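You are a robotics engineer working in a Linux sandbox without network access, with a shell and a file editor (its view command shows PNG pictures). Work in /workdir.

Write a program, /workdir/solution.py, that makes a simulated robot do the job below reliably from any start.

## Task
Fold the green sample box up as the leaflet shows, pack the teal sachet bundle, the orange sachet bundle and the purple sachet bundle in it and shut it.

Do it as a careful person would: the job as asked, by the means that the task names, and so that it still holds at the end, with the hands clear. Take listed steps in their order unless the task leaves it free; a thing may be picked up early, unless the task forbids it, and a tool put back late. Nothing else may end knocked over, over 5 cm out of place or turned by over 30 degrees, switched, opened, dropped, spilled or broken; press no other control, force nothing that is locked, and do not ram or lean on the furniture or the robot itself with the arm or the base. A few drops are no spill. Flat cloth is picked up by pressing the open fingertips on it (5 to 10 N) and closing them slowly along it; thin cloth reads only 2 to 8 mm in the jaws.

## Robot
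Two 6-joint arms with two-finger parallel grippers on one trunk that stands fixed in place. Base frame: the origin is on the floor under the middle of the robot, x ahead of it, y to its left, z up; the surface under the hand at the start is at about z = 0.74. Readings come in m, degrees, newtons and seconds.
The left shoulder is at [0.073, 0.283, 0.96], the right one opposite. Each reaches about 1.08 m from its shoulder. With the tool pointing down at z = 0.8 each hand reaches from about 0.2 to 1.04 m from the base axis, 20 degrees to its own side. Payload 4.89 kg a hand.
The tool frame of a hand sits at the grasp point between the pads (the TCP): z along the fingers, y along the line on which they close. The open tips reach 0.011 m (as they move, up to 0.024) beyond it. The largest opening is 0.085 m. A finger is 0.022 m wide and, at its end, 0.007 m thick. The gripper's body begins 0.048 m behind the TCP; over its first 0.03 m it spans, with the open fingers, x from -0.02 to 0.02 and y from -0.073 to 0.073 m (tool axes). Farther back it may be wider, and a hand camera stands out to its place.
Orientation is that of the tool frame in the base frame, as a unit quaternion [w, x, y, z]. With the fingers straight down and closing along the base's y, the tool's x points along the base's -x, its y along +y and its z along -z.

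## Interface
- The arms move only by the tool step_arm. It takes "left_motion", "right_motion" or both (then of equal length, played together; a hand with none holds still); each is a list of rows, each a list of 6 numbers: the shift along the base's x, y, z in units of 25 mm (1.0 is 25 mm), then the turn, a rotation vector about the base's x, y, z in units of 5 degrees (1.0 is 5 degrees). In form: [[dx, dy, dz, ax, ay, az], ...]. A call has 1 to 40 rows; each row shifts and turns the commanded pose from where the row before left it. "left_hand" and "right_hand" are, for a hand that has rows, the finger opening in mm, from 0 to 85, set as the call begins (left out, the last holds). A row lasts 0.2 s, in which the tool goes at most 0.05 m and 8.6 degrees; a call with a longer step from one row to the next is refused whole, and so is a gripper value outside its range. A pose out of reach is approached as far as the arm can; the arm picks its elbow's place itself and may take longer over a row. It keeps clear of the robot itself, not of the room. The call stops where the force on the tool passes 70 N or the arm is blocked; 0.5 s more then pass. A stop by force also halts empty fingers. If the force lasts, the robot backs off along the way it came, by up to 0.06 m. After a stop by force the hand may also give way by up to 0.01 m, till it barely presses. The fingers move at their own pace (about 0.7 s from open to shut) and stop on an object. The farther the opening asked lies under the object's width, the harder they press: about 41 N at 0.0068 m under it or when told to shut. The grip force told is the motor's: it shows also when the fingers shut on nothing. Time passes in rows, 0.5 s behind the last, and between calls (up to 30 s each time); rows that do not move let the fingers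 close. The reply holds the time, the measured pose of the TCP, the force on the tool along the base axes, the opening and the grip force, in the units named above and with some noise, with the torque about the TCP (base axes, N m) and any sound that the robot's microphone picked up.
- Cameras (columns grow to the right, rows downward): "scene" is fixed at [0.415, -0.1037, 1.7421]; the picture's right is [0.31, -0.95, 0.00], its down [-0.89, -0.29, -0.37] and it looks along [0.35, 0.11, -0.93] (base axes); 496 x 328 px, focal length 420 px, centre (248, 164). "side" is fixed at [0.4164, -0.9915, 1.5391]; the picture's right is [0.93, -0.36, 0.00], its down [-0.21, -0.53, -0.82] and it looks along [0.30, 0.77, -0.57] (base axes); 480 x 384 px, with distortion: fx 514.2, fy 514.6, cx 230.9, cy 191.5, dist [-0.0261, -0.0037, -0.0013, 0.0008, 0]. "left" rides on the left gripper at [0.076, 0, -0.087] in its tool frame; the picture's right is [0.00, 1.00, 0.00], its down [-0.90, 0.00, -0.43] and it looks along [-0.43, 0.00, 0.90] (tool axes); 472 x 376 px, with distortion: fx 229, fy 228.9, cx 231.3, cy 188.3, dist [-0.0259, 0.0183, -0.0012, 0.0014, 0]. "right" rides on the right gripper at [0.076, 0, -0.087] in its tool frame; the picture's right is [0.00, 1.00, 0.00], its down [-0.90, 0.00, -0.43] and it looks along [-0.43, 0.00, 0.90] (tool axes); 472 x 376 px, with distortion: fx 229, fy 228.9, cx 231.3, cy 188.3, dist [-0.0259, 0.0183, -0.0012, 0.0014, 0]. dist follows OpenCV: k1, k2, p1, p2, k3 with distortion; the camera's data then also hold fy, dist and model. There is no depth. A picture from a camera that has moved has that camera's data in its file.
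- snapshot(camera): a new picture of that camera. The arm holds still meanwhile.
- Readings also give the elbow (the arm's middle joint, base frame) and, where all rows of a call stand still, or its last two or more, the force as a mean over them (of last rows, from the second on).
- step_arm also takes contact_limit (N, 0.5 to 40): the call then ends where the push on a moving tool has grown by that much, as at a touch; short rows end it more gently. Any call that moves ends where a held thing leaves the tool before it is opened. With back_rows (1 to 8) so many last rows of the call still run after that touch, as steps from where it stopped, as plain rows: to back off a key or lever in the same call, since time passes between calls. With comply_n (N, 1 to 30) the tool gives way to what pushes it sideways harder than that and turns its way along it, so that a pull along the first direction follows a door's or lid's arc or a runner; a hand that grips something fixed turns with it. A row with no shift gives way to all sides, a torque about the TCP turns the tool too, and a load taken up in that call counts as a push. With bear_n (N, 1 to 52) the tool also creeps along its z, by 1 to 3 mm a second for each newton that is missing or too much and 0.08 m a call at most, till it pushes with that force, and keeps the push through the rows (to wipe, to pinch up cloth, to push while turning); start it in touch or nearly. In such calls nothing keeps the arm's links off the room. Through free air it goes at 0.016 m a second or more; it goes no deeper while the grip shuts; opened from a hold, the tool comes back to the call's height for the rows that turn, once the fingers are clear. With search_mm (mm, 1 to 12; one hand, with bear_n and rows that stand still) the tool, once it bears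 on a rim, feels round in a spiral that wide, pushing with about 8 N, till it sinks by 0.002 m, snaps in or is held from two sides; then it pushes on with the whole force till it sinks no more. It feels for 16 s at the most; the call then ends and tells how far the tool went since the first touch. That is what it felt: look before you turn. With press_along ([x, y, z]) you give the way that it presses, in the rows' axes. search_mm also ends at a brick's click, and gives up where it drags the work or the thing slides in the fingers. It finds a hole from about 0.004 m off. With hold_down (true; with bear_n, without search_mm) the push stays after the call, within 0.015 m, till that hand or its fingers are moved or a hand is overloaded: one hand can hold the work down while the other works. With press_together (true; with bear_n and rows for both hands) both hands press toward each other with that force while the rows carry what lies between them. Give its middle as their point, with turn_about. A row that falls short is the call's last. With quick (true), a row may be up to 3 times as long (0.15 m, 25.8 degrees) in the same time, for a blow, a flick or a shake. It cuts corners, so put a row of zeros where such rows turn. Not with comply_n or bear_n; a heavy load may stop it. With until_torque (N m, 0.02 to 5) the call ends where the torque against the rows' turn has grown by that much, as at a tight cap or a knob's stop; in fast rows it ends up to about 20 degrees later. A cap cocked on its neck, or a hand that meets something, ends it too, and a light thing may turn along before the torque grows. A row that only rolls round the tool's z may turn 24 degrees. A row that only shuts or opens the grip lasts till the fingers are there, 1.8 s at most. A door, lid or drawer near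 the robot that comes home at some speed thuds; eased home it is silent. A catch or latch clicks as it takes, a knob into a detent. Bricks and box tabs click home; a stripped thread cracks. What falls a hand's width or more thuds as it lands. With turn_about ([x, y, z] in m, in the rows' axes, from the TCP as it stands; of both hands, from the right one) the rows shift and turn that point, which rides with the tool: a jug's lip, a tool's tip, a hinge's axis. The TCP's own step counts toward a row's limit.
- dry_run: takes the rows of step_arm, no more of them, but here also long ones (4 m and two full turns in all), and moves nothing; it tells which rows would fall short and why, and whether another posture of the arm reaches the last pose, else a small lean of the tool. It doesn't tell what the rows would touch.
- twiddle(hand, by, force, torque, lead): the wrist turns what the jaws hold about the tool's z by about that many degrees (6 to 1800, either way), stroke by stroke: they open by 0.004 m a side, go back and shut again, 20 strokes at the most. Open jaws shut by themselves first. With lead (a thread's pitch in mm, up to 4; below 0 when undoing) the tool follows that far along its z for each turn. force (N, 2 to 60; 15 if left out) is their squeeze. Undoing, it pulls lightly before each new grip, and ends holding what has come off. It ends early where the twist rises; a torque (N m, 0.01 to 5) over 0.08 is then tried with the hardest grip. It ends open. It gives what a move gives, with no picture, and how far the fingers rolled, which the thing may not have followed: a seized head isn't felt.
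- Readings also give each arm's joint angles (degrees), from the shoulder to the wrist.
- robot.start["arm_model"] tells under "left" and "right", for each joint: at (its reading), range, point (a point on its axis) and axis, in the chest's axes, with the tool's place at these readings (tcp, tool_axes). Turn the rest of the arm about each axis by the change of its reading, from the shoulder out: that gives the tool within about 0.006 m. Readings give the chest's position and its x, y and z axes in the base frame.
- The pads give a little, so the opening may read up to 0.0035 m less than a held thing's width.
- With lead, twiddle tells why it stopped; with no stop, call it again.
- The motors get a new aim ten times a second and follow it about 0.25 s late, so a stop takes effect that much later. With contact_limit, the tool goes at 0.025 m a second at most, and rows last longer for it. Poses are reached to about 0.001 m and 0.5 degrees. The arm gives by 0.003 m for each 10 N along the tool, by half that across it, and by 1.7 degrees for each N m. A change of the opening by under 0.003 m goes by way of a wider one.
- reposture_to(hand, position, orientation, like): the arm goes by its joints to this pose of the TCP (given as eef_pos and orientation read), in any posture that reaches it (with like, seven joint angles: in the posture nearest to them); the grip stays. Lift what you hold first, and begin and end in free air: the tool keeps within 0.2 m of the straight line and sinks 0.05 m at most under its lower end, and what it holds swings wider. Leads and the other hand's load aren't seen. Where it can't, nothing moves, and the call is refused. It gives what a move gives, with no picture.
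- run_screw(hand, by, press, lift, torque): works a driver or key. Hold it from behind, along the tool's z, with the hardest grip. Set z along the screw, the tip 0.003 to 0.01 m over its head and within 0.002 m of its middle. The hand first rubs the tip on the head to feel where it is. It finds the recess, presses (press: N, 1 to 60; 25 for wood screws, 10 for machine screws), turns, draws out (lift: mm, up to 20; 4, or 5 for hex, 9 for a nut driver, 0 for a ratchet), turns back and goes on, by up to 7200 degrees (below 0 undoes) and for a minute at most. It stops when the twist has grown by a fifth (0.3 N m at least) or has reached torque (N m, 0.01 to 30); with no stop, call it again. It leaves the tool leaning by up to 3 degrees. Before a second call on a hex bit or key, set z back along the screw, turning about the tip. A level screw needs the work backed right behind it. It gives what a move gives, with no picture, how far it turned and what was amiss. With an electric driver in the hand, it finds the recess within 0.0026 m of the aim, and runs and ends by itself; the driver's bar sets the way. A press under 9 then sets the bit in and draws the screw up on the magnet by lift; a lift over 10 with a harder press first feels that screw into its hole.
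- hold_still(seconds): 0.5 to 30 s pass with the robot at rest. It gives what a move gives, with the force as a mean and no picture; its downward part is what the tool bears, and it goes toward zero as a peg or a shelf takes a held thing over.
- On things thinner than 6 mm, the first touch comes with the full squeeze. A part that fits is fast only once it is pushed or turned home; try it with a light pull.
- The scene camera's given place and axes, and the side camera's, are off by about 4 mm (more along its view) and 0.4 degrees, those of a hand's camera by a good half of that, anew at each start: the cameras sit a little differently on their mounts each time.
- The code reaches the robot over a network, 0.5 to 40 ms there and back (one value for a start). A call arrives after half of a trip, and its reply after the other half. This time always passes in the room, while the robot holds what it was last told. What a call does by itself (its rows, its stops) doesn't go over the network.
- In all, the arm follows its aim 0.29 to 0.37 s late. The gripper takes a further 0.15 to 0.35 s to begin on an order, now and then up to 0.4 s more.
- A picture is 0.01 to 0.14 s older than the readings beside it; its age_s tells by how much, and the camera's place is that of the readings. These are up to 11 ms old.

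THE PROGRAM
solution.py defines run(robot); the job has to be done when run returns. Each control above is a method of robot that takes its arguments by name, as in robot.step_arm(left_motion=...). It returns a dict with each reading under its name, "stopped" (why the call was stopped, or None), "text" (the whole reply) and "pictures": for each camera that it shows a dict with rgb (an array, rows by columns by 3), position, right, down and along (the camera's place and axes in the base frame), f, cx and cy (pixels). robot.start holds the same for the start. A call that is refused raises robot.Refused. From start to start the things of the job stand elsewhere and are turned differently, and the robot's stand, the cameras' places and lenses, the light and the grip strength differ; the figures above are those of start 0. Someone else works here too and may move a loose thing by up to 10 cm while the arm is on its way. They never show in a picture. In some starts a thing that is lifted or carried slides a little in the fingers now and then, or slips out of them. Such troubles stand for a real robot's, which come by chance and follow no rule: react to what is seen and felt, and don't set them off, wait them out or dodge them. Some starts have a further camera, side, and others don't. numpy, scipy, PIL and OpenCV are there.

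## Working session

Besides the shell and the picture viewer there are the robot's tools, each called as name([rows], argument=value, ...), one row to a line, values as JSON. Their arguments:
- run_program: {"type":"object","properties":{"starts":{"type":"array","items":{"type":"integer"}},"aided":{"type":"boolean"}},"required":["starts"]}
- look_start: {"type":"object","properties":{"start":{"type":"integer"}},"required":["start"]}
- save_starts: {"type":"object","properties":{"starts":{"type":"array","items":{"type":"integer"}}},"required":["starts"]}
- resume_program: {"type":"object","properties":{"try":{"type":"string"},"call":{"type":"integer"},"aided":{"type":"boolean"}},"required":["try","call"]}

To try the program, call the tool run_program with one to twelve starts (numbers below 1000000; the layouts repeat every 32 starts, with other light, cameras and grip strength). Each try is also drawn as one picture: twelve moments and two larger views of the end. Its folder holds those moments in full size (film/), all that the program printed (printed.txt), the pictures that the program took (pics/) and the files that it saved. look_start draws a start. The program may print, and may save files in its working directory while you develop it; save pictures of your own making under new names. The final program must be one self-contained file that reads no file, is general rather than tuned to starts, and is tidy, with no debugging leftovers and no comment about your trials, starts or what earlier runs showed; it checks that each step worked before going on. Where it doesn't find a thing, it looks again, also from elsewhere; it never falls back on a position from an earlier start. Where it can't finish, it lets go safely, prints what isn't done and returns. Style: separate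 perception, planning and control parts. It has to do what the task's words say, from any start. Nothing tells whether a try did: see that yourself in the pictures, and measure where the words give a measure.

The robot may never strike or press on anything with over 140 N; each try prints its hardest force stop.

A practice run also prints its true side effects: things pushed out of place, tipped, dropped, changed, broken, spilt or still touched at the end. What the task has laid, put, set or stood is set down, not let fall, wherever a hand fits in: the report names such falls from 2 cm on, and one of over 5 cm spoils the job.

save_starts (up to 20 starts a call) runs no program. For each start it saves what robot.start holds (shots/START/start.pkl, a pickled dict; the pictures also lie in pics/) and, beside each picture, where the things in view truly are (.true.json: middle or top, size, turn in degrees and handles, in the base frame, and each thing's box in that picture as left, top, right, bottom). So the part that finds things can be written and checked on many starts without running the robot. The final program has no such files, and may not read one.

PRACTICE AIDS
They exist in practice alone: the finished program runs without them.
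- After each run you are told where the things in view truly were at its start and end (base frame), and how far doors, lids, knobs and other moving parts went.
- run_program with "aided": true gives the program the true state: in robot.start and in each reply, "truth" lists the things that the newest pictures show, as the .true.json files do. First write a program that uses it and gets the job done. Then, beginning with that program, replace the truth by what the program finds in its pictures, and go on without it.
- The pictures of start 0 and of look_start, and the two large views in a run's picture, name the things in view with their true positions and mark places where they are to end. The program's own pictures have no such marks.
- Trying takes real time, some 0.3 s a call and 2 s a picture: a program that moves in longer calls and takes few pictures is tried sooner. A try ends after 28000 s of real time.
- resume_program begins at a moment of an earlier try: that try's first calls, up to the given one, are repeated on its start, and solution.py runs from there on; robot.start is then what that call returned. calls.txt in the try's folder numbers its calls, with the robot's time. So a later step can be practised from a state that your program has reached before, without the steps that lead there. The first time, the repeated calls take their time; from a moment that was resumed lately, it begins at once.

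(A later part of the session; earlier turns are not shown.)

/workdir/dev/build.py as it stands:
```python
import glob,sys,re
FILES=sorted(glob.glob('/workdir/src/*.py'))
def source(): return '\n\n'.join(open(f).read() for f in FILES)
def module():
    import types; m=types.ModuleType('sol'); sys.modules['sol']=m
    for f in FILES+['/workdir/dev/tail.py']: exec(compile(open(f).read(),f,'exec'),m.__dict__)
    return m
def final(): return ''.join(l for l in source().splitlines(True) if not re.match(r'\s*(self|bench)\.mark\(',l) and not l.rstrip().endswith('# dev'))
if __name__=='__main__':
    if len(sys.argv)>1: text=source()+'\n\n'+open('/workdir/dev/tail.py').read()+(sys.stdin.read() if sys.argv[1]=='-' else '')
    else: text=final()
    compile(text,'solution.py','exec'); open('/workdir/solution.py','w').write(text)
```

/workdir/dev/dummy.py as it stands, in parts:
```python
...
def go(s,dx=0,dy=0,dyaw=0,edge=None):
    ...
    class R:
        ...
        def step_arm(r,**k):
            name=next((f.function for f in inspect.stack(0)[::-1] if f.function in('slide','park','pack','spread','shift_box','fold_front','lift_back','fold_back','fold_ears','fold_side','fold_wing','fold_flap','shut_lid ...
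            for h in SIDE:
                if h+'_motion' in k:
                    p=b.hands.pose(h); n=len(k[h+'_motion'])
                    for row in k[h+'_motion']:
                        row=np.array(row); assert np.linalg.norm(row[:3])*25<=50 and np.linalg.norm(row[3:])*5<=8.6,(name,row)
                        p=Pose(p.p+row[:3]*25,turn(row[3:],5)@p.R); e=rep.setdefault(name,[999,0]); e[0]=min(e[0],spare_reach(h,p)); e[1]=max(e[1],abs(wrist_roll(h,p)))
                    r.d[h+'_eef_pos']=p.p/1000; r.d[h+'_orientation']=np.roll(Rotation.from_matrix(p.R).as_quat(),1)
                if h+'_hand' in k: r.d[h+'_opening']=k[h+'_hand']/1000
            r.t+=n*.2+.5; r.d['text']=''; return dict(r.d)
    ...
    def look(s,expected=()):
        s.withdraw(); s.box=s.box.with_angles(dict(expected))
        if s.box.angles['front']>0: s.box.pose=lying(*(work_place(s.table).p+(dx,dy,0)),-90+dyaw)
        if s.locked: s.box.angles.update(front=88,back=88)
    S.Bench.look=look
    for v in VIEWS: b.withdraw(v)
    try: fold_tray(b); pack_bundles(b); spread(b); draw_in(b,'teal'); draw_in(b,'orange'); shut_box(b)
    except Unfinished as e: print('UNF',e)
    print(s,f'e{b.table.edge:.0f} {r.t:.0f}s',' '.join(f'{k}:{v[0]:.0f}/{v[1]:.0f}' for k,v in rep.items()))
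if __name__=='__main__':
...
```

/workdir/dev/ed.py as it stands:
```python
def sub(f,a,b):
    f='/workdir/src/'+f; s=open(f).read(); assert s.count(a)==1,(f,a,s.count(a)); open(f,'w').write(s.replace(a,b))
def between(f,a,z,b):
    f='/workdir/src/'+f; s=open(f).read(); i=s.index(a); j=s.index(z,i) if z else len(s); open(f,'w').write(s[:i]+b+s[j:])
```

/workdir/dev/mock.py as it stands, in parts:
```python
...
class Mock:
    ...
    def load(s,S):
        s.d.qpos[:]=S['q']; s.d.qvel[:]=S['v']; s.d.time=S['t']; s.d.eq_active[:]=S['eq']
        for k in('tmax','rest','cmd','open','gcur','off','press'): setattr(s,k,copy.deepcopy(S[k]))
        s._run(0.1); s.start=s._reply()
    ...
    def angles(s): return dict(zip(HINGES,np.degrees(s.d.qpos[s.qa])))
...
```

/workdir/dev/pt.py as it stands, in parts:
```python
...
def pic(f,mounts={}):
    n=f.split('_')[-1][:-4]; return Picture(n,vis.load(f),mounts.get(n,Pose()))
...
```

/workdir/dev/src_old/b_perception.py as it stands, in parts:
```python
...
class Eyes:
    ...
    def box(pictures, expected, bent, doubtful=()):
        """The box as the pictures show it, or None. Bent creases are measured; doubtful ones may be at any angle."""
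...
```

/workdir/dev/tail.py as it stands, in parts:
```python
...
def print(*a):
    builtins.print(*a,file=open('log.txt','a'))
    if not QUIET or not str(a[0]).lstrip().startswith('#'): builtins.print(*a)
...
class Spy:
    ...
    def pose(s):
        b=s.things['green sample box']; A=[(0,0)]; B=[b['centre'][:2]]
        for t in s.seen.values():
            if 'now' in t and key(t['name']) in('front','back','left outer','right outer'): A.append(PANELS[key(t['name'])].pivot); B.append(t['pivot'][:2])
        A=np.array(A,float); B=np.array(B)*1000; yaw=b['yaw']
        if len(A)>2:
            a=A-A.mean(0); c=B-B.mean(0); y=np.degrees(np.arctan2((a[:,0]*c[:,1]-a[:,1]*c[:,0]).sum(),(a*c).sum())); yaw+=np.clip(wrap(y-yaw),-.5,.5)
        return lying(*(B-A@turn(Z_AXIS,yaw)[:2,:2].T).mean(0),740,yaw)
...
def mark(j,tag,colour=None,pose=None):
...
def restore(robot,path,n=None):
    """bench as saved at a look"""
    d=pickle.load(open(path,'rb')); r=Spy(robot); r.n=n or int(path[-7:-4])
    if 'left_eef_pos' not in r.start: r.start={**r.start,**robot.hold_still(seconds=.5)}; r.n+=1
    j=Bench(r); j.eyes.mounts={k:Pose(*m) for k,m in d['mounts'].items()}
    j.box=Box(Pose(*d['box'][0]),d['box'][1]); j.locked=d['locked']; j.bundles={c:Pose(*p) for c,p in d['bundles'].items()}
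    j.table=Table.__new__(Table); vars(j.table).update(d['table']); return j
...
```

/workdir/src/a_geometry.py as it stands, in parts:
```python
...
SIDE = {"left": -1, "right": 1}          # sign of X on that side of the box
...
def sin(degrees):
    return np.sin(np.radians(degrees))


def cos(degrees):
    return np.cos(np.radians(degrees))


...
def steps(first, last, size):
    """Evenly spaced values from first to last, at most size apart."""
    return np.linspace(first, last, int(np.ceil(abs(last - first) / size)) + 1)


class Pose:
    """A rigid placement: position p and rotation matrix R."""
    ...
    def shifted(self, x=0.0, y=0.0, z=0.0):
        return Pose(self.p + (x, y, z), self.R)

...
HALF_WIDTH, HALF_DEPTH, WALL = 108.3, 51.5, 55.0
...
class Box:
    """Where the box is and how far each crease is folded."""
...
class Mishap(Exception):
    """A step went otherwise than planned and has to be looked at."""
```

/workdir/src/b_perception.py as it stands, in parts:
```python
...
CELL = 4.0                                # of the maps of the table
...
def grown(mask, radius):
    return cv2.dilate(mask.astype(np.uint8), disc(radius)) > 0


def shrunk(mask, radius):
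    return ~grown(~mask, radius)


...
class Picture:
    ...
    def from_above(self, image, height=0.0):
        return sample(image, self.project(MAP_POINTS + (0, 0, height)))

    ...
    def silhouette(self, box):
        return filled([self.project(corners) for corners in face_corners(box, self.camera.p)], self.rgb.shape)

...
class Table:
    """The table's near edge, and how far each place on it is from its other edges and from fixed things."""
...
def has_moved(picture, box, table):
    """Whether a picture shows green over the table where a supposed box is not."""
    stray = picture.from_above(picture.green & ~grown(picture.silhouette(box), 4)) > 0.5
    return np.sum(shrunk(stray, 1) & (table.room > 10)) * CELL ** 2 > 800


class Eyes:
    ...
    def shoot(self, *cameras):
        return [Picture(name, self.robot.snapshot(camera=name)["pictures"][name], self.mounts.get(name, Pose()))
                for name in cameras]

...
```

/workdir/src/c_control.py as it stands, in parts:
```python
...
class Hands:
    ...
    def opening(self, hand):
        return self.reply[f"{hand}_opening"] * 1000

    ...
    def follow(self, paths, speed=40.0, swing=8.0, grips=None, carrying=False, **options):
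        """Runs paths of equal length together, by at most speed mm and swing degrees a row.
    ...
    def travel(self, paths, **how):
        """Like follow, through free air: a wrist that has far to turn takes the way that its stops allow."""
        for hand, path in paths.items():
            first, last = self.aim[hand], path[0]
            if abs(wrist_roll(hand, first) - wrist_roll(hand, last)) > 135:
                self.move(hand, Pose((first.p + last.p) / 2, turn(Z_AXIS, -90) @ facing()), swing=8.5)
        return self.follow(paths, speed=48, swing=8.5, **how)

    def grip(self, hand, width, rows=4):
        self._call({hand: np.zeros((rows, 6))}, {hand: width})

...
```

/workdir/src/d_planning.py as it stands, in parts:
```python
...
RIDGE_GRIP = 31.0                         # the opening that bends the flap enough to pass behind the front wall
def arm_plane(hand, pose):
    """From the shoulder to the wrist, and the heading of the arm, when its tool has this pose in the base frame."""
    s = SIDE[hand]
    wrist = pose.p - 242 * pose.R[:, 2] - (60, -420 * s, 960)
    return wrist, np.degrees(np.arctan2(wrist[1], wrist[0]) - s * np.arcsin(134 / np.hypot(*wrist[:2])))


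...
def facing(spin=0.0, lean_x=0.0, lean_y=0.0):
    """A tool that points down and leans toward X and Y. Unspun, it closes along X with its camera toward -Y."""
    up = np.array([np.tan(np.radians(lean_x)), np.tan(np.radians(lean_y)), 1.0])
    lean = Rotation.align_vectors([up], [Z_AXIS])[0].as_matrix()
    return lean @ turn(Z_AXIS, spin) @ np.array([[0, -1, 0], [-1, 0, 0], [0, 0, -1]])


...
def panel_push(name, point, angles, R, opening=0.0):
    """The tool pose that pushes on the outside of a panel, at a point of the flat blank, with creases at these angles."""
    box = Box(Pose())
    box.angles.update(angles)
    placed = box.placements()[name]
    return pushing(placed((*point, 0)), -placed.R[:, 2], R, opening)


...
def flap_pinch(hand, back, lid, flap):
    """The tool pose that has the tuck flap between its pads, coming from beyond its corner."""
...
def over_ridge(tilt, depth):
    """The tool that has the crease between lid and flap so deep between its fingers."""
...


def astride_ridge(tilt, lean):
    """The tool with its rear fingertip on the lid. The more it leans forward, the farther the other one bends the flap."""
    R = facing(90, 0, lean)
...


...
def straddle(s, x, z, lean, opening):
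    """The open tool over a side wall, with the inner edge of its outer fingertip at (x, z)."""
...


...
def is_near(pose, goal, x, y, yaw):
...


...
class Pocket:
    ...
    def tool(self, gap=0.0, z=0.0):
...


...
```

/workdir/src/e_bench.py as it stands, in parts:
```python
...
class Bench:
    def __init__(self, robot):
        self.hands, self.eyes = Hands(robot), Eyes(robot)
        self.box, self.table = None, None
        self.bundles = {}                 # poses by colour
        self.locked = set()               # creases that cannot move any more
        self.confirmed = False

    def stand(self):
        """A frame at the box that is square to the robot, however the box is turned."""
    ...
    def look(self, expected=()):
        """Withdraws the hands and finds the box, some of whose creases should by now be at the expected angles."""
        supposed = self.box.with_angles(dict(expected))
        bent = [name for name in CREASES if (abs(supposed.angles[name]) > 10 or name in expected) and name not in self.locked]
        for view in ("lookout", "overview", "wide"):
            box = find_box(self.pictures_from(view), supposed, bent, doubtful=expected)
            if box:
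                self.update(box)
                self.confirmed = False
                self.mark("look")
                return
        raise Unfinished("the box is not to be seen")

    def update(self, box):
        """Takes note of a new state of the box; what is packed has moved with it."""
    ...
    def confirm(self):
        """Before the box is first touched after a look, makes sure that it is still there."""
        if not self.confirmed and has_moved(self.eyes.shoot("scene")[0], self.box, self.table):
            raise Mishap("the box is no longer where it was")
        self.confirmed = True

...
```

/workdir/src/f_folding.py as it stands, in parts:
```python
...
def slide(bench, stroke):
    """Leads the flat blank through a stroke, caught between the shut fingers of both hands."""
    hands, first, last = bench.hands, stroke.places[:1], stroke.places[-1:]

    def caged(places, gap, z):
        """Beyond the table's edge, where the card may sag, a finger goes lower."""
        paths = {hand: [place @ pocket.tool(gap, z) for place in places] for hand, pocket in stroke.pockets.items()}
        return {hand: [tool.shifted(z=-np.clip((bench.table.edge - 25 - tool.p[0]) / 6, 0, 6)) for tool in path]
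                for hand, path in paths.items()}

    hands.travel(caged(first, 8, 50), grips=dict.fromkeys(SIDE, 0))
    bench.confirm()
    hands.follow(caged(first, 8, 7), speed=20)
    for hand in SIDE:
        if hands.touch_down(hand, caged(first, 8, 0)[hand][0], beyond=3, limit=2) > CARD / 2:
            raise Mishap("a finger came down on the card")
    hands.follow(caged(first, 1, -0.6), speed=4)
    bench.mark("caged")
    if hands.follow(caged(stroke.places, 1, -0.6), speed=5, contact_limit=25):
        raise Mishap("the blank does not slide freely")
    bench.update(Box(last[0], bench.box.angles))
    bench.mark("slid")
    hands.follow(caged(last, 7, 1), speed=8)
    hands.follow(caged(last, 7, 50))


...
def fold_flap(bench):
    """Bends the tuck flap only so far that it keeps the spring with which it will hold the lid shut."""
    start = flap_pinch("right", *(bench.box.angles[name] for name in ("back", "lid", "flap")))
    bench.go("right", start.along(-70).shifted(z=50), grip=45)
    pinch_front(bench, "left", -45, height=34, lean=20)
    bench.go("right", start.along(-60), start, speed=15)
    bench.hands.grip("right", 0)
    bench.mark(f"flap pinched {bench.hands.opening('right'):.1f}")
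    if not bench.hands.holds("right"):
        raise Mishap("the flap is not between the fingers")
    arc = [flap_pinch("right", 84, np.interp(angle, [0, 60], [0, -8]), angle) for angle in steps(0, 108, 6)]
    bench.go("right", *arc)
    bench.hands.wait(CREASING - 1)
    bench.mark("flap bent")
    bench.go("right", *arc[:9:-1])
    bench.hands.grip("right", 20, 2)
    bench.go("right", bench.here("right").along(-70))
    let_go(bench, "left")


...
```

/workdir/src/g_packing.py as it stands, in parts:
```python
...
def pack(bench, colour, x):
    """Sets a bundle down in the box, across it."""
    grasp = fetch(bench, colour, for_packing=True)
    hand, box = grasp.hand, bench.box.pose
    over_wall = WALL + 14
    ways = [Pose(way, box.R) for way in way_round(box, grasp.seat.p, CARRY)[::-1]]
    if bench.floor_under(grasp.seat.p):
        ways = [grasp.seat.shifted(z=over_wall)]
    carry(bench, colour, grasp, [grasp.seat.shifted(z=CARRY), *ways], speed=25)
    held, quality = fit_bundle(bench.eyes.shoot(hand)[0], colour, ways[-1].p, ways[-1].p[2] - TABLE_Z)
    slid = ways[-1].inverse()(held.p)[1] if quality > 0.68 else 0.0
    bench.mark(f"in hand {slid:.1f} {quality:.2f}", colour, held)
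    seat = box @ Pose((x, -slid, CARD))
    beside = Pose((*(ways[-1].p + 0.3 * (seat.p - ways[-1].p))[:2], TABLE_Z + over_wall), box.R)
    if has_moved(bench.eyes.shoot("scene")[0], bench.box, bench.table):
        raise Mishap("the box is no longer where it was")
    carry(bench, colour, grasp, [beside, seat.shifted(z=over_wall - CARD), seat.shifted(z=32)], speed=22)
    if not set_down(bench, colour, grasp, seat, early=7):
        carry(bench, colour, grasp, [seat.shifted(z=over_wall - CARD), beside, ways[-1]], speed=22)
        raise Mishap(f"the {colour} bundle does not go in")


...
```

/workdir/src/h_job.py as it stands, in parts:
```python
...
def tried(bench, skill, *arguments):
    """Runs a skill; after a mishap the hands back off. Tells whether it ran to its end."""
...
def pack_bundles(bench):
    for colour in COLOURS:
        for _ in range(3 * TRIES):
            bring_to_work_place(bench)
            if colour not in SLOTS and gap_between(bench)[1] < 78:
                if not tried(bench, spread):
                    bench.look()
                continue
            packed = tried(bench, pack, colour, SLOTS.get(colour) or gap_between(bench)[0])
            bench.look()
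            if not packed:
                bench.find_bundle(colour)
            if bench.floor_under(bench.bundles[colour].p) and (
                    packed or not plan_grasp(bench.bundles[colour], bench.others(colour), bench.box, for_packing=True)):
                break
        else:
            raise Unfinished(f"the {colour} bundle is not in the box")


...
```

View /tmp/a.png

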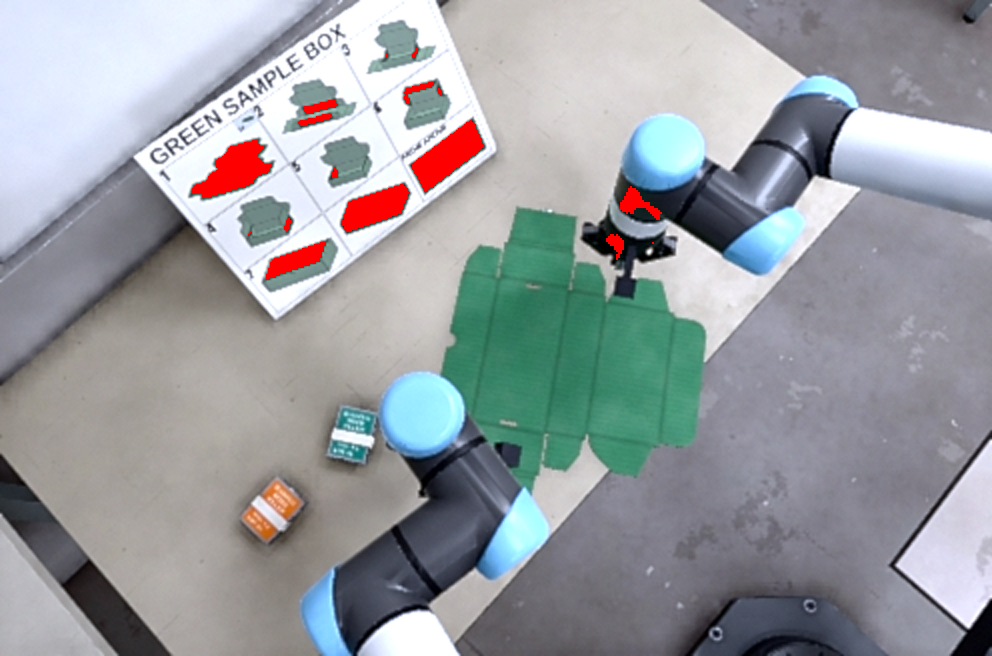

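```bash
cd /workdir/dev; python3 - <<'E'
from ed import *
sub('b_perception.py','''    stray = picture.from_above(picture.green & ~grown(picture.silhouette(box), 4)) > 0.5''','''    stray = picture.from_above(picture.green & (picture.value > 0.3) & ~grown(picture.silhouette(box), 4)) > 0.5''')
sub('e_bench.py','''        self.confirmed = False

    def stand''','''        self.confirmed = self.doubted = False

    def stand''')
sub('e_bench.py','''                self.update(box)
                self.confirmed = False
''','''                self.confirmed, self.doubted = self.doubted and is_near(box.pose, self.box.pose, 6, 6, 3), False
                self.update(box)
''')
sub('e_bench.py','''            raise Mishap("the box is no longer where it was")''','''            self.doubted = True
            raise Mishap("the box is no longer where it was")''')
sub('g_packing.py','''    if has_moved(bench.eyes.shoot("scene")[0], bench.box, bench.table):
        raise Mishap("the box is no longer where it was")
''','''    bench.confirm()
''')
sub('h_job.py','''                if not tried(bench, spread):
                    bench.look()
''','''                tried(bench, spread)
                bench.look()
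''')
sub('f_folding.py','''        """Beyond the table's edge, where the card may sag, a finger goes lower."""''','''        """A finger keeps clear of the table's edge; well beyond it, where the card may sag, it goes lower."""''')
sub('f_folding.py','''tool.shifted(z=-np.clip((bench.table.edge - 25 - tool.p[0]) / 6, 0, 6))''','''tool.shifted(z=np.interp(tool.p[0] - bench.table.edge, [-64, -28, 20, 32], [-6, 1.5, 1.5, 0]))''')
sub('f_folding.py','''    arc = [flap_pinch("right", 84, np.interp(angle, [0, 60], [0, -8]), angle) for angle in steps(0, 108, 6)]''','''    arc = [flap_pinch("right", np.interp(angle, [60, 108], [84, 78]), np.interp(angle, [0, 108], [0, -14]), angle)
           for angle in steps(0, 108, 6)]''')
E
python3 - <<'E'
from pt import *
from builtins import print
import os
rng=np.random.default_rng(0)
def stray(picture,box,table,v):
    s = picture.from_above(picture.green & (picture.value>v) & ~grown(picture.silhouette(box), 4)) > 0.5
    return np.sum(shrunk(s, 1) & (table.room > 10)) * CELL ** 2
for run in sorted(glob.glob('/workdir/runs/053_start*')):
    states={int(f[-7:-4]):f for f in glob.glob(run+'/state_*.pkl')}
    res=[];res2=[]
    for f in sorted(glob.glob(run+'/pics/*_scene.png')):
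        n=int(os.path.basename(f)[:3])
        if n==0 or os.path.exists(f'{run}/pics/{n+1:03d}_left.png'): continue
        if run.endswith('t6') and n>40: break
        k=max(s for s in states if s<n); d=pickle.load(open(states[k],'rb')); M={a:Pose(*m) for a,m in d['mounts'].items()}
        B=Box(Pose(*d['box'][0]),d['box'][1]); p=pic(f,M); T=Table.__new__(Table); vars(T).update(d['table'])
        res.append(f'{stray(p,B,T,0):.0f}/{stray(p,B,T,.3):.0f}')
        a=rng.uniform(0,360); B2=Box(B.pose.shifted(35*cos(a),35*sin(a)),B.angles)
        res2.append(f'{stray(p,B2,T,0):.0f}/{stray(p,B2,T,.3):.0f}')
    print(run[-7:],' '.join(res)); print('    shifted',' '.join(res2))
E
```

```text
start11 0/0 9872/9856 7136/7120 0/0 34592/34512 0/0 0/0 0/0 7664/7664 0/0 0/0 0/0 0/0 0/0 400/304 336/336 0/0 16/16 0/0 0/0
    shifted 2416/2400 7952/7952 14720/14672 5328/4928 31168/31056 5536/4352 2592/2560 1104/1104 11776/11776 1824/1408 1888/1488 784/336 1536/1136 592/320 3328/2112 2544/1472 704/672 1616/1552 1040/800 832/656
start12 0/0 21680/21648 624/624 5328/5328 0/0 33568/33568 0/0 0/0 0/0 0/0 0/0 0/0 0/0
    shifted 2624/2624 19824/19712 1120/1088 2000/2000 1264/1264 43552/43552 4560/3328 4128/2640 640/640 768/768 3360/3344 2112/2112 480/368
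start13 0/0 0/0 5392/5392 0/0 35408/35408 0/0 0/0 128/16 0/0 0/0 0/0 0/0 0/0 0/0 160/160 176/176 0/0 1296/1168
    shifted 2944/2944 2832/2768 5872/5872 4880/4880 28064/28016 6160/5008 2032/2000 5264/5056 320/320 4608/4528 2080/1232 3408/3168 1504/1248 992/32 1808/1184 1504/880 464/368 2144/992
start16 0/0 0/0 0/0 0/0 0/0 0/0 0/0 0/0 0/0 0/0 0/0 0/0 0/0 0/0 48/48 0/0 96/32 3120/3040 208/208
    shifted 1024/1024 688/688 2880/2224 1168/1168 400/384 2704/2608 672/672 192/0 544/336 1712/1712 288/0 256/240 2080/1808 368/352 528/432 1424/464 80/48 640/608 4176/4048
start25 304/0 0/0 0/0 0/0 8256/8256 2688/2688 2928/2352 528/160 37984/37984 0/0 0/0 6848/6608 0/0 0/0 0/0 0/0 0/0 0/0 16/16 16/16 2320/2320 1152/1024
    shifted 736/432 512/512 2768/2768 1008/1008 8944/8944 1856/1856 12496/12448 6624/3744 28384/28288 2864/2768 1184/1184 5584/5344 6048/6032 1632/1248 3984/3968 752/256 368/176 288/32 896/416 416/208 800/0 2224/144
_start4 0/0 11888/11888 7040/7024 16/16 35584/35584 0/0 0/0 0/0 6608/6608 0/0 0/0 0/0 0/0 0/0 0/0 64/64 0/0 176/176
    shifted 3488/3488 7888/7888 16208/16048 4944/4496 30288/30288 6144/5744 2224/1456 672/672 8864/8864 560/416 1440/864 560/400 528/400 4672/4656 416/384 1696/368 1328/48 480/480
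_start6 992/0 1008/0
    shifted 3760/2768 4912/3904
_start9 0/0 0/0 0/0 36112/36080 16/16 0/0 224/32 0/0 0/0 0/0 0/0 0/0 0/0 320/320 288/288 4240/4160 784/752
    shifted 2368/2320 3584/3584 3056/3056 50208/50176 5760/4624 4832/3344 1552/1232 2208/1760 1984/880 4544/4544 608/320 5536/5536 1184/192 1552/1248 176/32 2464/2448 768/112
```

```bash
cd /workdir; for f in $(grep -l "no longer\|does not lie\|slipped\|not in the fingers" runs/0[345]*/printed.txt | grep -v 053_start6); do d=$(dirname $f); echo == $d; grep -B5 -A5 "no longer\|does not lie\|slipped\|not in the fingers" $d/log.txt | cut -c1-200; done
```

```text
== runs/039_start0
== runs/047_start12
#21 47s gripped 51.9 true in box [278.7  92.1  11. ] yaw-13 t0 
#23 52s set down -0.8 true in box [451.  68.  11.] yaw-13 t0 
#27 57s inspect teal 0.87 true in box [451.  68.  11.] yaw-13 t0 err[ 1. -2.  0.] -1
#31 60S LOOK [867.3 -59.3] 97.5 err[2.2 1.5] 0.1 ov0.96  cpu34
#33 69s inspect orange 0.75 true in box [  86.2 -196.7   11. ] yaw-23 t0 err[ 0. -1.  0.] 1
park: the orange bundle is no longer where it was
#42 78S LOOK [867.2 -58.7] 97.5 err[1.6 1.5] 0.1 ov0.96  cpu42
#44 86s inspect orange 0.76 true in box [  85.6 -196.7   11. ] yaw-23 t0 err[0. 0. 0.] 1
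#47 91s gripped 52.0 true in box [  85.6 -196.7   11. ] yaw-22 t0 
#49 97s set down -1.7 true in box [ 276.  -191.7   11. ] yaw-22 t0 
#53 101s inspect orange 0.77 true in box [ 276.  -191.7   11. ] yaw-22 t0 err[ 0. -1.  0.] 0
== runs/047_start22
#186 419s seated d[-0.8 -0.2  0.5] yaw-0 t0 front=89 lfe=89 lbe=89 lo=90 lt=81 li=98 FL [ 0.2 -0.7  0.4] FR [0.2 1.  0. ] sp197
#193 426S LOOK [691.5 -30.1] -88.7 err[-1.1  1.2] -0.0 ov0.94 front=90/89? back=88/87? lfe=85/89? lbe=84/89? lo=85/90 lt=94/81 li=85/98 cpu48
#195 432s inspect teal 0.82 true in box [-281.9  311.2   11. ] yaw-57 t0 err[-1. -1.  0.] -1
#198 436s gripped 52.1 true in box [-281.9  310.2   11. ] yaw-58 t0 
   #199 STOP stopped in row 10 (left hand): the held thing left the tool; the commanded pose is now the
pack: the teal bundle slipped out of the fingers
#204 443S LOOK [691.9 -29.9] -88.5 err[-0.9  0.8] -0.2 ov0.94 front=90/89? back=88/87? cpu50
#210 451s inspect teal 0.85 true in box [-279.4  248.6   11. ] yaw-51 t0 err[-1. -1.  0.] 0
#210 451s inspect orange 0.59 true in box [-319.2  142.6   11. ] yaw22 t0 err[ 4. -5.  0.] -12
#213 456s gripped 52.0 true in box [-279.5  247.6   11. ] yaw-51 t0 
#215 459s in hand -4.0 0.82 true in box [-270.4  -15.7   42. ] yaw0 t0 err[-3.3 -0.4  1. ] 0
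== runs/047_start24
   edge 578.0 {'teal': (array([757., 298.]), array([-2.,  2.])), 'orange': (array([801.,  54.]), array([0., 3.])), 'purple': (array([1034., -406.]), array([ 1., -3.]))}
#18 40s inspect orange 0.80 true in box [300.  -40.1  11. ] yaw78 t0 err[2. 3. 0.] -1
#21 46s gripped 52.1 true in box [299.7 -42.1  11. ] yaw77 t0 
#23 52s set down 0.1 true in box [ 485.5 -189.3   11. ] yaw77 t0 
#27 56s inspect orange 0.75 true in box [ 485.6 -188.3   11. ] yaw77 t0 err[3. 2. 0.] 3
park: the orange bundle does not lie where it was set down
#36 65S LOOK [ 804.2 -251.6] 98.2 err[1.5 0.1] 0.0 ov0.96  cpu34
#38 74s inspect purple 0.87 true in box [-182.6 -204.8   11. ] yaw-73 t0 err[ 0. -5.  0.] -1
#41 79s gripped 68.8 true in box [-186.9 -206.2   11. ] yaw-74 t0 
#43 84s set down -1.6 true in box [-210.  -149.3   11. ] yaw-74 t0 
#47 89s inspect purple 0.87 true in box [-210.  -149.3   11. ] yaw-74 t0 err[ 1. -5.  0.] 0
== runs/053_start13
#16 11S SURVEY [861.7  36.5] 93.1 err[-0.   0.8] 0.0 ov0.96  cpu26
   edge 578.0 {'teal': (array([663., 300.]), array([-1., -4.])), 'orange': (array([846., 401.]), array([3., 1.])), 'purple': (array([ 751., -339.]), array([-1., -3.]))}
#18 41s inspect teal 0.78 true in box [277.7 182.9  11. ] yaw-87 t0 err[0. 1. 0.] 0
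#21 46s gripped 0.0 true in box [363.8 163.3  11. ] yaw-85 t0 
park: the teal bundle is not in the fingers
#30 55S LOOK [861.2  36.7] 93.2 err[-0.4  0.2] 0.0 ov0.96  cpu34
#36 70s caged d[-0.7  0.2 -0.5] yaw-0 t0  FL [ 0.6 -0.1  0.8] FR [-2.2  1.7  2.5] sp30
#39 95s slid d[4.2 1.2 0.5] yaw-1 t0  FL [ 0.  -0.4  0.3] FR [0.5 2.3 3.9] sp39
#46 102S LOOK [721.6  44. ] 176.3 err[0.3 0.4] -0.2 ov0.97  cpu41
#53 116s caged d[0.6 0.1 0.5] yaw-0 t0  FL [-0.3  0.4 -0.1] FR [ 0.2 -0.4 -0.5] sp28
== runs/053_start9
#216 474s seated d[1.1 2.1 0.5] yaw1 t0 front=88 lfe=90 lbe=90 lo=90 lt=91 li=88 FL [-0.2 -3.3 12.3] FR [-0.6  0.7 -1.9] sp237
#223 481S LOOK [654.1 -31.9] -85.4 err[-0.  -1.8] -0.1 ov0.95 front=88/88? back=88/88? lfe=85/89? lbe=81/89? lo=87/90 lt=95/91 li=85/88 cpu48
#225 486s inspect teal 0.83 true in box [-317.8  113.9   11. ] yaw-47 t0 err[0. 1. 0.] -1
#228 492s gripped 52.0 true in box [-317.7  114.9   11. ] yaw-48 t0 
   #229 STOP stopped in row 8 (left hand): the held thing left the tool; the commanded pose is now the 
pack: the teal bundle slipped out of the fingers
#234 499S LOOK [653.8 -31.3] -85.3 err[ 0.5 -1.5] -0.2 ov0.95 front=88/88? back=88/88? cpu49
#240 506s inspect teal 0.85 true in box [-295.6   58.4   11. ] yaw-27 t0 err[0. 1. 0.] 0
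#243 512s gripped 51.7 true in box [-295.6   58.4   11. ] yaw-27 t0 
#245 514s in hand 0.0 0.83 true in box [-269.5  -14.9   43. ] yaw0 t0 err[-0.1  0.5  0. ] -1
#248 521s set down -0.1 true in box [-45.7  -2.1  14. ] yaw0 t0 grep: runs/039_start0/log.txt: No such file or directory
```

```bash
cd /workdir/dev; python3 - <<'E'
from ed import *
sub('f_folding.py','''    bench.confirm()
    hands.follow(caged(first, 8, 7), speed=20)
''','''    hands.follow(caged(first, 8, 7), speed=20)
    bench.confirm()
''')
s=open('dummy.py').read()
s=s.replace("e=rep.setdefault(name,[999,0]);","e=rep.setdefault(name,[999,0,999]); e[2]=min(e[2],low(h,p,b.table.edge) if b.table else 999);").replace("{v[0]:.0f}/{v[1]:.0f}","{v[0]:.0f}/{v[1]:.0f}/{v[2]:.0f}")
s=s.replace("def go(","""def low(hand,pose,edge):
    wrist,heading=arm_plane(hand,pose); across=np.array([-sin(heading),cos(heading),0]); off=np.cross(pose.R[:,2],across); off/=np.linalg.norm(off)
    w=wrist+(60,-420*SIDE[hand],960)
    return min(np.hypot(max(edge-j[0],0),max(j[2]-740,0)) for j in (w,w-100*off,w-134*SIDE[hand]*across-100*off))
def go(""",1)
open('dummy.py','w').write(s)
E
time python3 dummy.py; cd ..; python3 dev/build.py - <<'E'
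def lid_exp(j):
    bench=j; angles=j.box.angles
    first = angles["lid"] + 1.55 * (angles["back"] - 90)
    stop = panel_push("front", (10, -HALF_DEPTH - 38), angles, facing(0, 0, -62), 85)
    j.hands.travel({"left": [bench.box.pose @ stop.shifted(y=-45, z=70)]}, grips={"left": 85})
    j.hands.travel({"right": [bench.box.pose @ over_ridge(first,-55)]}, grips={"right": RIDGE_GRIP})
    bench.go("left", stop.shifted(y=-20), stop, speed=12); j.mark('stop')
    path=[over_ridge(first,-20),over_ridge(12,-10),over_ridge(18,-6),over_ridge(23,-2),over_ridge(29,2)]
    for k,p in enumerate(path): bench.go('right',p,speed=6); j.mark(f'tip{k}')
    a,b=path[-1],astride_ridge(34,-5)
    for t in(.25,.5,.75,1): bench.go('right',Pose(a.p+t*(b.p-a.p),b.R),speed=6); j.mark(f'push{t}')
    for t in(38,42): bench.go('right',astride_ridge(t,29-t),speed=6); j.mark(f't{t}')
def side_exp(j):
    bench=j; hand='left'; s=-1
    bench.go(hand, straddle(s, 190, 45, 48, 46), grip=46)
    bench.go(hand, straddle(s, 147, 54, 48, 46), straddle(s, 128, 53, 48, 46), straddle(s, 110, 45, 48, 46), speed=7)
    bench.go(hand, *[straddle(s, 110, np.interp(lean, [14, 48], [36, 45]), lean, 46) for lean in steps(48, 14, 4)])
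    bench.mark("straddle")
    bench.go(hand, straddle(s, 110, 30, 7, 35), grip=35); j.mark('35')
    bench.go(hand, straddle(s, 110.5, 25, 0, 26), straddle(s, 110.5, 16, 0, 26), grip=26, speed=6); j.mark(f'26 {j.hands.opening(hand):.1f}')
    bench.go(hand, straddle(s, 110, 16, 0, 9.6), grip=0, speed=2.5); j.mark(f'sq {j.hands.opening(hand):.1f} {j.hands.reply["left_grasp_force"]}')
    for k in range(4):
        j.hands.grip(hand,0,3); j.mark(f'hold {j.hands.opening(hand):.1f} {j.hands.reply["left_grasp_force"]}')
def run(robot):
    if robot.start['time']>700:
        j=restore(robot,'/workdir/runs/053_start11/state_372.pkl',368); j.look(); lid_exp(j)
    else:
        j=restore(robot,'/workdir/runs/053_start12/state_221.pkl',235); side_exp(j)
E
sed -n 366,374p runs/053_start11/calls.txt; sed -n 230,237p runs/053_start12/calls.txt
```

```text
lift_back: a pose is out of reach
fold_back: a pose is out of reach
12 e678 584s withdraw:21/150/233 park:31/72/132 slide:9/158/265 fold_front:105/79/246 ?:142/86/505 shift_box:170/82/284 fold_ears:74/80/153 fold_side:148/98/180 pack:38/79/213 spread:162/75/248 draw_in:153/21/270 fold_wing:146/103/275 fold_flap:67/116/95 shut_lid:69/81/187
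12 e678 633s withdraw:21/150/233 park:31/72/132 slide:9/158/265 fold_front:105/79/246 lift_back:25/80/162 fold_back:52/89/233 fold_ears:75/82/154 fold_side:119/92/180 pack:44/83/213 spread:172/78/250 draw_in:164/27/270 fold_wing:131/99/275 fold_flap:104/109/112 shut_lid:88/83/184
lift_back: a pose is out of reach
fold_back: a pose is out of reach
12 e678 584s withdraw:21/150/233 park:31/72/132 slide:9/158/265 fold_front:105/79/246 ?:142/86/505 shift_box:180/85/286 fold_ears:69/80/145 fold_side:131/101/180 pack:44/82/213 spread:171/78/249 draw_in:173/19/270 fold_wing:151/106/272 fold_flap:73/119/100 shut_lid:85/84/182
12 e678 633s withdraw:21/150/233 park:31/72/132 slide:9/158/265 fold_front:105/79/246 lift_back:21/80/158 fold_back:50/91/229 fold_ears:77/79/161 fold_side:135/95/180 pack:37/80/213 spread:163/75/249 draw_in:144/29/270 fold_wing:140/100/277 fold_flap:98/106/106 shut_lid:72/80/190
0 e578 579s withdraw:60/114/253 park:38/79/257 slide:133/80/265 fold_front:188/78/239 lift_back:75/79/162 fold_back:84/82/233 fold_ears:161/82/144 fold_side:225/106/180 pack:63/80/242 spread:273/78/250 draw_in:274/20/271 fold_wing:247/111/270 fold_flap:168/122/106 shut_lid:184/84/182
366 767.1 s step_arm
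367 768.8 s step_arm
368 769.9 s step_arm
369 771.8 s step_arm
370 771.8 s snapshot
371 771.8 s snapshot
372 771.9 s snapshot
373 779.5 s step_arm
374 781.0 s step_arm
230 528.5 s step_arm
231 530.5 s step_arm
232 533.6 s step_arm
233 538.0 s step_arm
234 541.6 s hold_still
235 545.0 s step_arm
236 547.9 s step_arm
237 551.2 s step_arm
real	1m30.329s
user	1m30.313s
sys	0m0.249s
```

resume_program(try="053_start11", call=368, aided=true)

```text
start 11: the program ran to its end; ended at 759 s after 18 calls; force stops 3, the hardest at 93 N; side effects: none; picture: runs/054_start11/film.png
truly, at the start (base frame, m): green sample box middle [0.884, 0.083, 0.741], turned 97.0 degrees; teal sachet bundle middle [0.794, 0.381, 0.751], turned 85.0 degrees; green sample box inside top [0.88, 0.082, 0.743], turned 97.0 degrees; orange sachet bundle middle [0.723, 0.278, 0.751], turned -67.0 degrees; purple sachet bundle middle [0.757, -0.34, 0.751], turned -177.0 degrees; green sample box right lid wing middle [0.715, 0.181, 0.741], turned to 0.0 degrees (shut 90.0, open 0.0); green sample box right back ear middle [0.792, 0.2, 0.741], turned to 0.0 degrees (shut 90.0, open 0.0); green sample box right inner wall middle [0.861, 0.278, 0.741], turned to 0.0 degrees (shut 90.0, open 0.0); green sample box right wall top middle [0.865, 0.248, 0.741], turned to -0.0 degrees (shut 90.0, open 0.0); green sample box right outer wall middle [0.869, 0.218, 0.741], turned to -0.0 degrees (shut 90.0, open 0.0); green sample box tuck flap middle [0.656, 0.056, 0.741], turned to 0.0 degrees (shut 90.0, open 0.0); green sample box lid middle [0.729, 0.064, 0.741], turned to -0.0 degrees (shut 90.0, open 0.0); green sample box left lid wing middle [0.742, -0.052, 0.741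], turned to 0.0 degrees (shut 90.0, open 0.0); green sample box back wall middle [0.806, 0.073, 0.741], turned to -0.0 degrees (shut 90.0, open 0.0); green sample box right front ear middle [0.947, 0.218, 0.741], turned to -0.0 degrees (shut 90.0, open 0.0); green sample box left back ear middle [0.822, -0.053, 0.741], turned to 0.0 degrees (shut 90.0, open 0.0)
truly, at the end (base frame, m): green sample box middle [0.765, -0.005, 0.742], turned -176.0 degrees; teal sachet bundle middle [0.794, 0.381, 0.751], turned 85.0 degrees; green sample box inside top [0.765, -0.009, 0.743], turned -176.0 degrees; orange sachet bundle middle [0.701, 0.459, 0.751], turned -67.0 degrees; purple sachet bundle middle [0.799, -0.38, 0.751], turned -177.0 degrees; green sample box right back ear middle [0.643, -0.092, 0.742], turned to 0.0 degrees (shut 90.0, open 0.0); green sample box right outer wall middle [0.629, -0.015, 0.742], turned to -0.1 degrees (shut 90.0, open 0.0); green sample box right wall top middle [0.599, -0.017, 0.741], turned to 0.0 degrees (shut 90.0, open 0.0); green sample box right lid wing middle [0.659, -0.17, 0.742], turned to 0.8 degrees (shut 90.0, open 0.0); green sample box right inner wall middle [0.569, -0.019, 0.741], turned to -0.0 degrees (shut 90.0, open 0.0); green sample box back wall middle [0.771, -0.084, 0.742], turned to -0.0 degrees (shut 90.0, open 0.0); green sample box right front ear middle [0.633, 0.063, 0.742], turned to 0.0 degrees (shut 90.0, open 0.0); green sample box lid middle [0.776, -0.161, 0.742], turned to 0.0 degrees (shut 90.0, open 0.0); green sample box front wall middle [0.759, 0.073, 0.742], turned to 0.0 degrees (shut 90.0, open 0.0); green sample box tuck flap middle [0.781, -0.235, 0.742], turned to 0.0 degrees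 (shut 90.0, open 0.0); green sample box left back ear middle [0.897, -0.074, 0.742], turned to 0.1 degrees (shut 90.0, open 0.0)
truly, parts that move: green sample box right lid wing turns from 90 (shut) to 0 (open) degrees: 0 at the start, 0 to 1.1 on the way, 0.8 at the end; green sample box right back ear turns from 90 (shut) to 0 (open) degrees: 0 at the start, 0 to 0 on the way, 0 at the end; green sample box right inner wall turns from 90 (shut) to 0 (open) degrees: 0 at the start, 0 to 0 on the way, -0 at the end; green sample box right wall top turns from 90 (shut) to 0 (open) degrees: -0 at the start, -0 to -0 on the way, 0 at the end; green sample box right outer wall turns from 90 (shut) to 0 (open) degrees: -0 at the start, -1.7 to -0 on the way, -0.1 at the end; green sample box tuck flap turns from 90 (shut) to 0 (open) degrees: 0 at the start, 0 to 0.1 on the way, 0 at the end; green sample box lid turns from 90 (shut) to 0 (open) degrees: -0 at the start, -0.1 to 0.1 on the way, 0 at the end; green sample box left lid wing turns from 90 (shut) to 0 (open) degrees: 0 at the start, 0 to 0.2 on the way, 0.2 at the end
#372 735S LOOK [711.7 -77.2] -98.2 err[-78.9  42.4] -77.6 ov0.67 front=93/0 back=74/-0 flap=54/0 lw=88/0? rw=88/1 cpu4
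   !!!! OFF ['flap', 'front', 'right wing', 'back']
#375 745s stop d[-79.1  42.4   0.5] yaw-78 t0  FL [-0.1  1.  -0.2] FR [-0.5  0.   0.2] sp95
#376 747s tip0 d[-79.1  42.4   0.5] yaw-78 t0  FL [-0.1 -0.1  0.7] FR [ 0.6  0.4 -0.5] sp117
#377 750s tip1 d[-79.1  42.4   0.5] yaw-78 t0  FL [1.1 0.5 0.1] FR [-0.2  0.1  0.5] sp126
#378 751s tip2 d[-79.1  42.4   0.5] yaw-78 t0  FL [-0.1  0.2  0. ] FR [ 1.4 -0.8  0. ] sp156
#379 752s tip3 d[-79.1  42.4   0.5] yaw-78 t0  FL [ 1.2 -0.1  0.5] FR [ 0.1  0.3 -0.6] sp159
#380 753s tip4 d[-79.1  42.4   0.5] yaw-78 t0  FL [ 0.   0.5 -0.3] FR [-0.6  0.2 -0.3] sp165
#381 754s push0.25 d[-79.1  42.4   0.5] yaw-78 t0  FL [ 1.1 -0.  -0.4] FR [ 0.2 -0.5 -0.8] sp177
#382 755s push0.5 d[-79.1  42.4   0.5] yaw-78 t0  FL [-0.1  0.8 -0.1] FR [ 0.7  0.2 -0.1] sp191
#383 756s push0.75 d[-79.1  42.4   0.5] yaw-78 t0  FL [0.4 1.2 0.2] FR [ 0.7  0.2 -0.4] sp193
#384 757s push1 d[-79.1  42.4   0.5] yaw-78 t0  FL [-0.7 -0.2 -0.1] FR [-0.5 -0.6  0.1] sp198
#385 758s t38 d[-79.1  42.4   0.5] yaw-78 t0  FL [ 0.4  0.5 -0.1] FR [-1.3  0.2 -0.6] sp207
#386 760s t42 d[-79.1  42.4   0.5] yaw-78 t0  FL [-0.4 -0.6 -0.2] FR [-0.6 -0.7  0.8] sp227
```

resume_program(try="053_start12", call=235, aided=true)

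```text
start 12: the program ran to its end; ended at 562 s after 10 calls; force stops 0; side effects: sample front is still touched; sample left side is still touched; sample left inner is still touched; picture: runs/055_start12/film.png
truly, at the start (base frame, m): green sample box middle [0.866, -0.057, 0.741], turned 98.0 degrees; teal sachet bundle middle [0.739, 0.205, 0.751], turned 176.0 degrees; green sample box inside top [0.862, -0.058, 0.743], turned 98.0 degrees; orange sachet bundle middle [1.051, 0.052, 0.751], turned 165.0 degrees; purple sachet bundle middle [0.897, -0.356, 0.751], turned 61.0 degrees; green sample box right lid wing middle [0.694, 0.038, 0.741], turned to 0.0 degrees (shut 90.0, open 0.0); green sample box right inner wall middle [0.84, 0.138, 0.741], turned to -0.0 degrees (shut 90.0, open 0.0); green sample box left lid wing middle [0.725, -0.194, 0.741], turned to 0.0 degrees (shut 90.0, open 0.0); green sample box right back ear middle [0.772, 0.059, 0.741], turned to 0.0 degrees (shut 90.0, open 0.0); green sample box right wall top middle [0.844, 0.108, 0.741], turned to -0.0 degrees (shut 90.0, open 0.0); green sample box left back ear middle [0.805, -0.194, 0.741], turned to 0.0 degrees (shut 90.0, open 0.0); green sample box right outer wall middle [0.848, 0.078, 0.741], turned to -0.0 degrees (shut 90.0, open 0.0); green sample box tuck flap middle [0.637, -0.088, 0.741], turned to -0.0 degrees (shut 90.0, open 0.0); green sample box left inner wall middle [0.892, -0.252, 0.741], turned to 0.0 degrees (shut 90.0, open 0.0); green sample box left wall top middle [0.888, -0.223, 0.741], turned to -0.0 degrees (shut 90.0, open 0.0); green sample box lid middle [0.71, -0.078, 0.741], turned to -0.0 degrees (shut 90.0,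 open 0.0)
truly, at the end (base frame, m): green sample box middle [0.752, -0.026, 0.741], turned -92.0 degrees; teal sachet bundle middle [0.74, 0.379, 0.751], turned 175.0 degrees; green sample box inside top [0.756, -0.027, 0.743], turned -92.0 degrees; orange sachet bundle middle [1.021, 0.24, 0.751], turned 166.0 degrees; purple sachet bundle middle [0.897, -0.356, 0.751], turned 61.0 degrees; green sample box left inner wall middle [0.754, 0.068, 0.771], turned to 78.2 degrees (shut 90.0, open 0.0); green sample box left wall top middle [0.755, 0.079, 0.797], turned to 86.0 degrees (shut 90.0, open 0.0); green sample box left outer wall middle [0.755, 0.082, 0.769], turned to 89.4 degrees (shut 90.0, open 0.0); green sample box left front ear middle [0.725, 0.079, 0.768], turned to 89.4 degrees (shut 90.0, open 0.0); green sample box left back ear middle [0.785, 0.078, 0.769], turned to 89.4 degrees (shut 90.0, open 0.0); green sample box front wall middle [0.7, -0.025, 0.769], turned to 89.6 degrees (shut 90.0, open 0.0); green sample box right front ear middle [0.719, -0.131, 0.768], turned to 89.4 degrees (shut 90.0, open 0.0); green sample box right inner wall middle [0.749, -0.128, 0.77], turned to 87.2 degrees (shut 90.0, open 0.0); green sample box right wall top middle [0.749, -0.132, 0.796], turned to 92.0 degrees (shut 90.0, open 0.0); green sample box right outer wall middle [0.748, -0.135, 0.769], turned to 89.5 degrees (shut 90.0, open 0.0); green sample box left lid wing middle [0.813, 0.089, 0.847], turned to 0.0 degrees (shut 90.0, open 0.0)
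truly, parts that move: green sample box right lid wing turns from 90 (shut) to 0 (open) degrees: 0 at the start, 0 to 0 on the way, 0 at the end; green sample box right inner wall turns from 90 (shut) to 0 (open) degrees: -0 at the start, -0 to 109.5 on the way, 87.2 at the end; green sample box left lid wing turns from 90 (shut) to 0 (open) degrees: 0 at the start, 0 to 0.1 on the way, 0 at the end; green sample box right back ear turns from 90 (shut) to 0 (open) degrees: 0 at the start, -67.7 to 144.4 on the way, 89.4 at the end; green sample box right wall top turns from 90 (shut) to 0 (open) degrees: -0 at the start, -0 to 98.5 on the way, 92 at the end; green sample box left back ear turns from 90 (shut) to 0 (open) degrees: 0 at the start, -67.7 to 149.8 on the way, 89.4 at the end; green sample box right outer wall turns from 90 (shut) to 0 (open) degrees: -0 at the start, -1.1 to 90.4 on the way, 89.5 at the end; green sample box tuck flap turns from 90 (shut) to 0 (open) degrees: -0 at the start, -0 to 2.4 on the way, 1.1 at the end
#238 552s straddle d[-5.1  1.3 -0.5] yaw-1 t0 front=90 lfe=91 lbe=91 lo=90 lt=95 li=6 rfe=89 ro=90 rt=92 ri=87 FL [-9.5 -0.1  5.5] FR [ 4.8 -0.9  6.6] sp167
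#239 553s 35 d[-5.1  1.3 -0.5] yaw-1 t0 front=90 lfe=91 lbe=90 lo=90 lt=99 li=22 rfe=89 ro=90 rt=92 ri=87 FL [-7.8 -0.6  7.5] FR [ 5.3 -0.7  6.1] sp157
#240 555s 26 28.8 d[-4.1  1.3 -0.5] yaw-1 t0 front=90 lfe=90 lbe=90 lo=90 lt=99 li=53 rfe=89 ro=90 rt=92 ri=87 FL [-7.7  0.7  5.6] FR [ 5.5 -1.1  6.4] sp145
#241 557s sq 21.8 19.9 d[-4.1  1.3 -0.5] yaw-1 t0 front=90 lfe=89 lbe=89 lo=89 lt=93 li=68 rfe=89 ro=90 rt=92 ri=87 FL [-1.4  0.5  6.5] FR [5.6 0.  7.3] sp147
#242 558s hold 21.0 21.0 d[-4.1  1.3 -0.5] yaw-1 t0 front=90 lfe=89 lbe=89 lo=89 lt=89 li=74 rfe=89 ro=90 rt=92 ri=87 FL [-1.8  0.7  5.6] FR [ 5.1 -0.6  7. ] sp999
#243 560s hold 20.7 20.8 d[-4.1  1.3 -0.5] yaw-1 t0 front=90 lfe=89 lbe=89 lo=89 lt=88 li=76 rfe=89 ro=90 rt=92 ri=87 FL [-3.1  1.1  5.8] FR [ 4.9 -0.5  7.1] sp999
#244 561s hold 20.5 19.7 d[-4.1  1.3 -0.5] yaw-1 t0 front=90 lfe=89 lbe=89 lo=89 lt=87 li=77 rfe=89 ro=90 rt=92 ri=87 FL [-3.6  1.1  5.7] FR [ 4.8 -0.3  6.9] sp999
#245 562s hold 20.5 20.2 d[-5.1  1.3 -0.5] yaw-1 t0 front=90 lfe=89 lbe=89 lo=89 lt=86 li=78 rfe=89 ro=90 rt=92 ri=87 FL [-3.7  0.7  5.7] FR [ 5.  -0.2  7. ] sp999
```

```bash
cd /workdir; cat > /tmp/exp.py <<'E'
def side_exp(j):
    bench=j; hand='left'; s=-1
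    def m(t): j.mark(f'{t} {j.hands.opening(hand):.1f} {j.hands.reply["left_grasp_force"]} {j.hands.reply["right_grasp_force"]}')
    bench.go(hand, straddle(s, 190, 45, 48, 46), grip=46)
    bench.go(hand, straddle(s, 147, 54, 48, 46), straddle(s, 128, 53, 48, 46), straddle(s, 110, 45, 48, 46), speed=7)
    bench.go(hand, *[straddle(s, 110, np.interp(lean, [14, 48], [36, 45]), lean, 46) for lean in steps(48, 14, 4)])
    bench.go(hand, straddle(s, 110, 30, 7, 35), grip=35)
    Z=ZZ
    bench.go(hand, straddle(s, 110.5, 25, 0, 26), straddle(s, 110.5, Z, 0, 26), grip=26, speed=6); m('26')
    if ROLL:
        bench.go(hand, straddle(s, 110, Z, 0, 22), straddle(s, 110, Z, 0, 22),straddle(s, 110, Z, 0, 22), straddle(s, 110, Z, 8, 16), straddle(s, 110, Z, 0, 9.6), grip=0, speed=2.5,swing=2.5); m('roll')
    else:
        bench.go(hand, straddle(s, 110, Z, 0, 9.6), grip=0, speed=2.5); m('sq')
    for k in range(2):
        j.hands.grip(hand,0,3); m('hold')
    if j.hands.opening(hand)>11.5:
        w=j.hands.opening(hand)
        bench.go(hand, straddle(s, 110, Z, 4, w), speed=2.5,swing=2); m('r4')
        bench.go(hand, straddle(s, 110, Z, 8, w), speed=2.5,swing=2); m('r8')
        bench.go(hand, straddle(s, 110, Z, 0, 9.6), speed=2.5,swing=2); m('r0')
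def run(robot):
    j=restore(robot,'/workdir/runs/053_start12/state_221.pkl',235); side_exp(j)
E
(echo "ZZ=8;ROLL=0"; cat /tmp/exp.py) | python3 dev/build.py -
```

```text
(no output)
```

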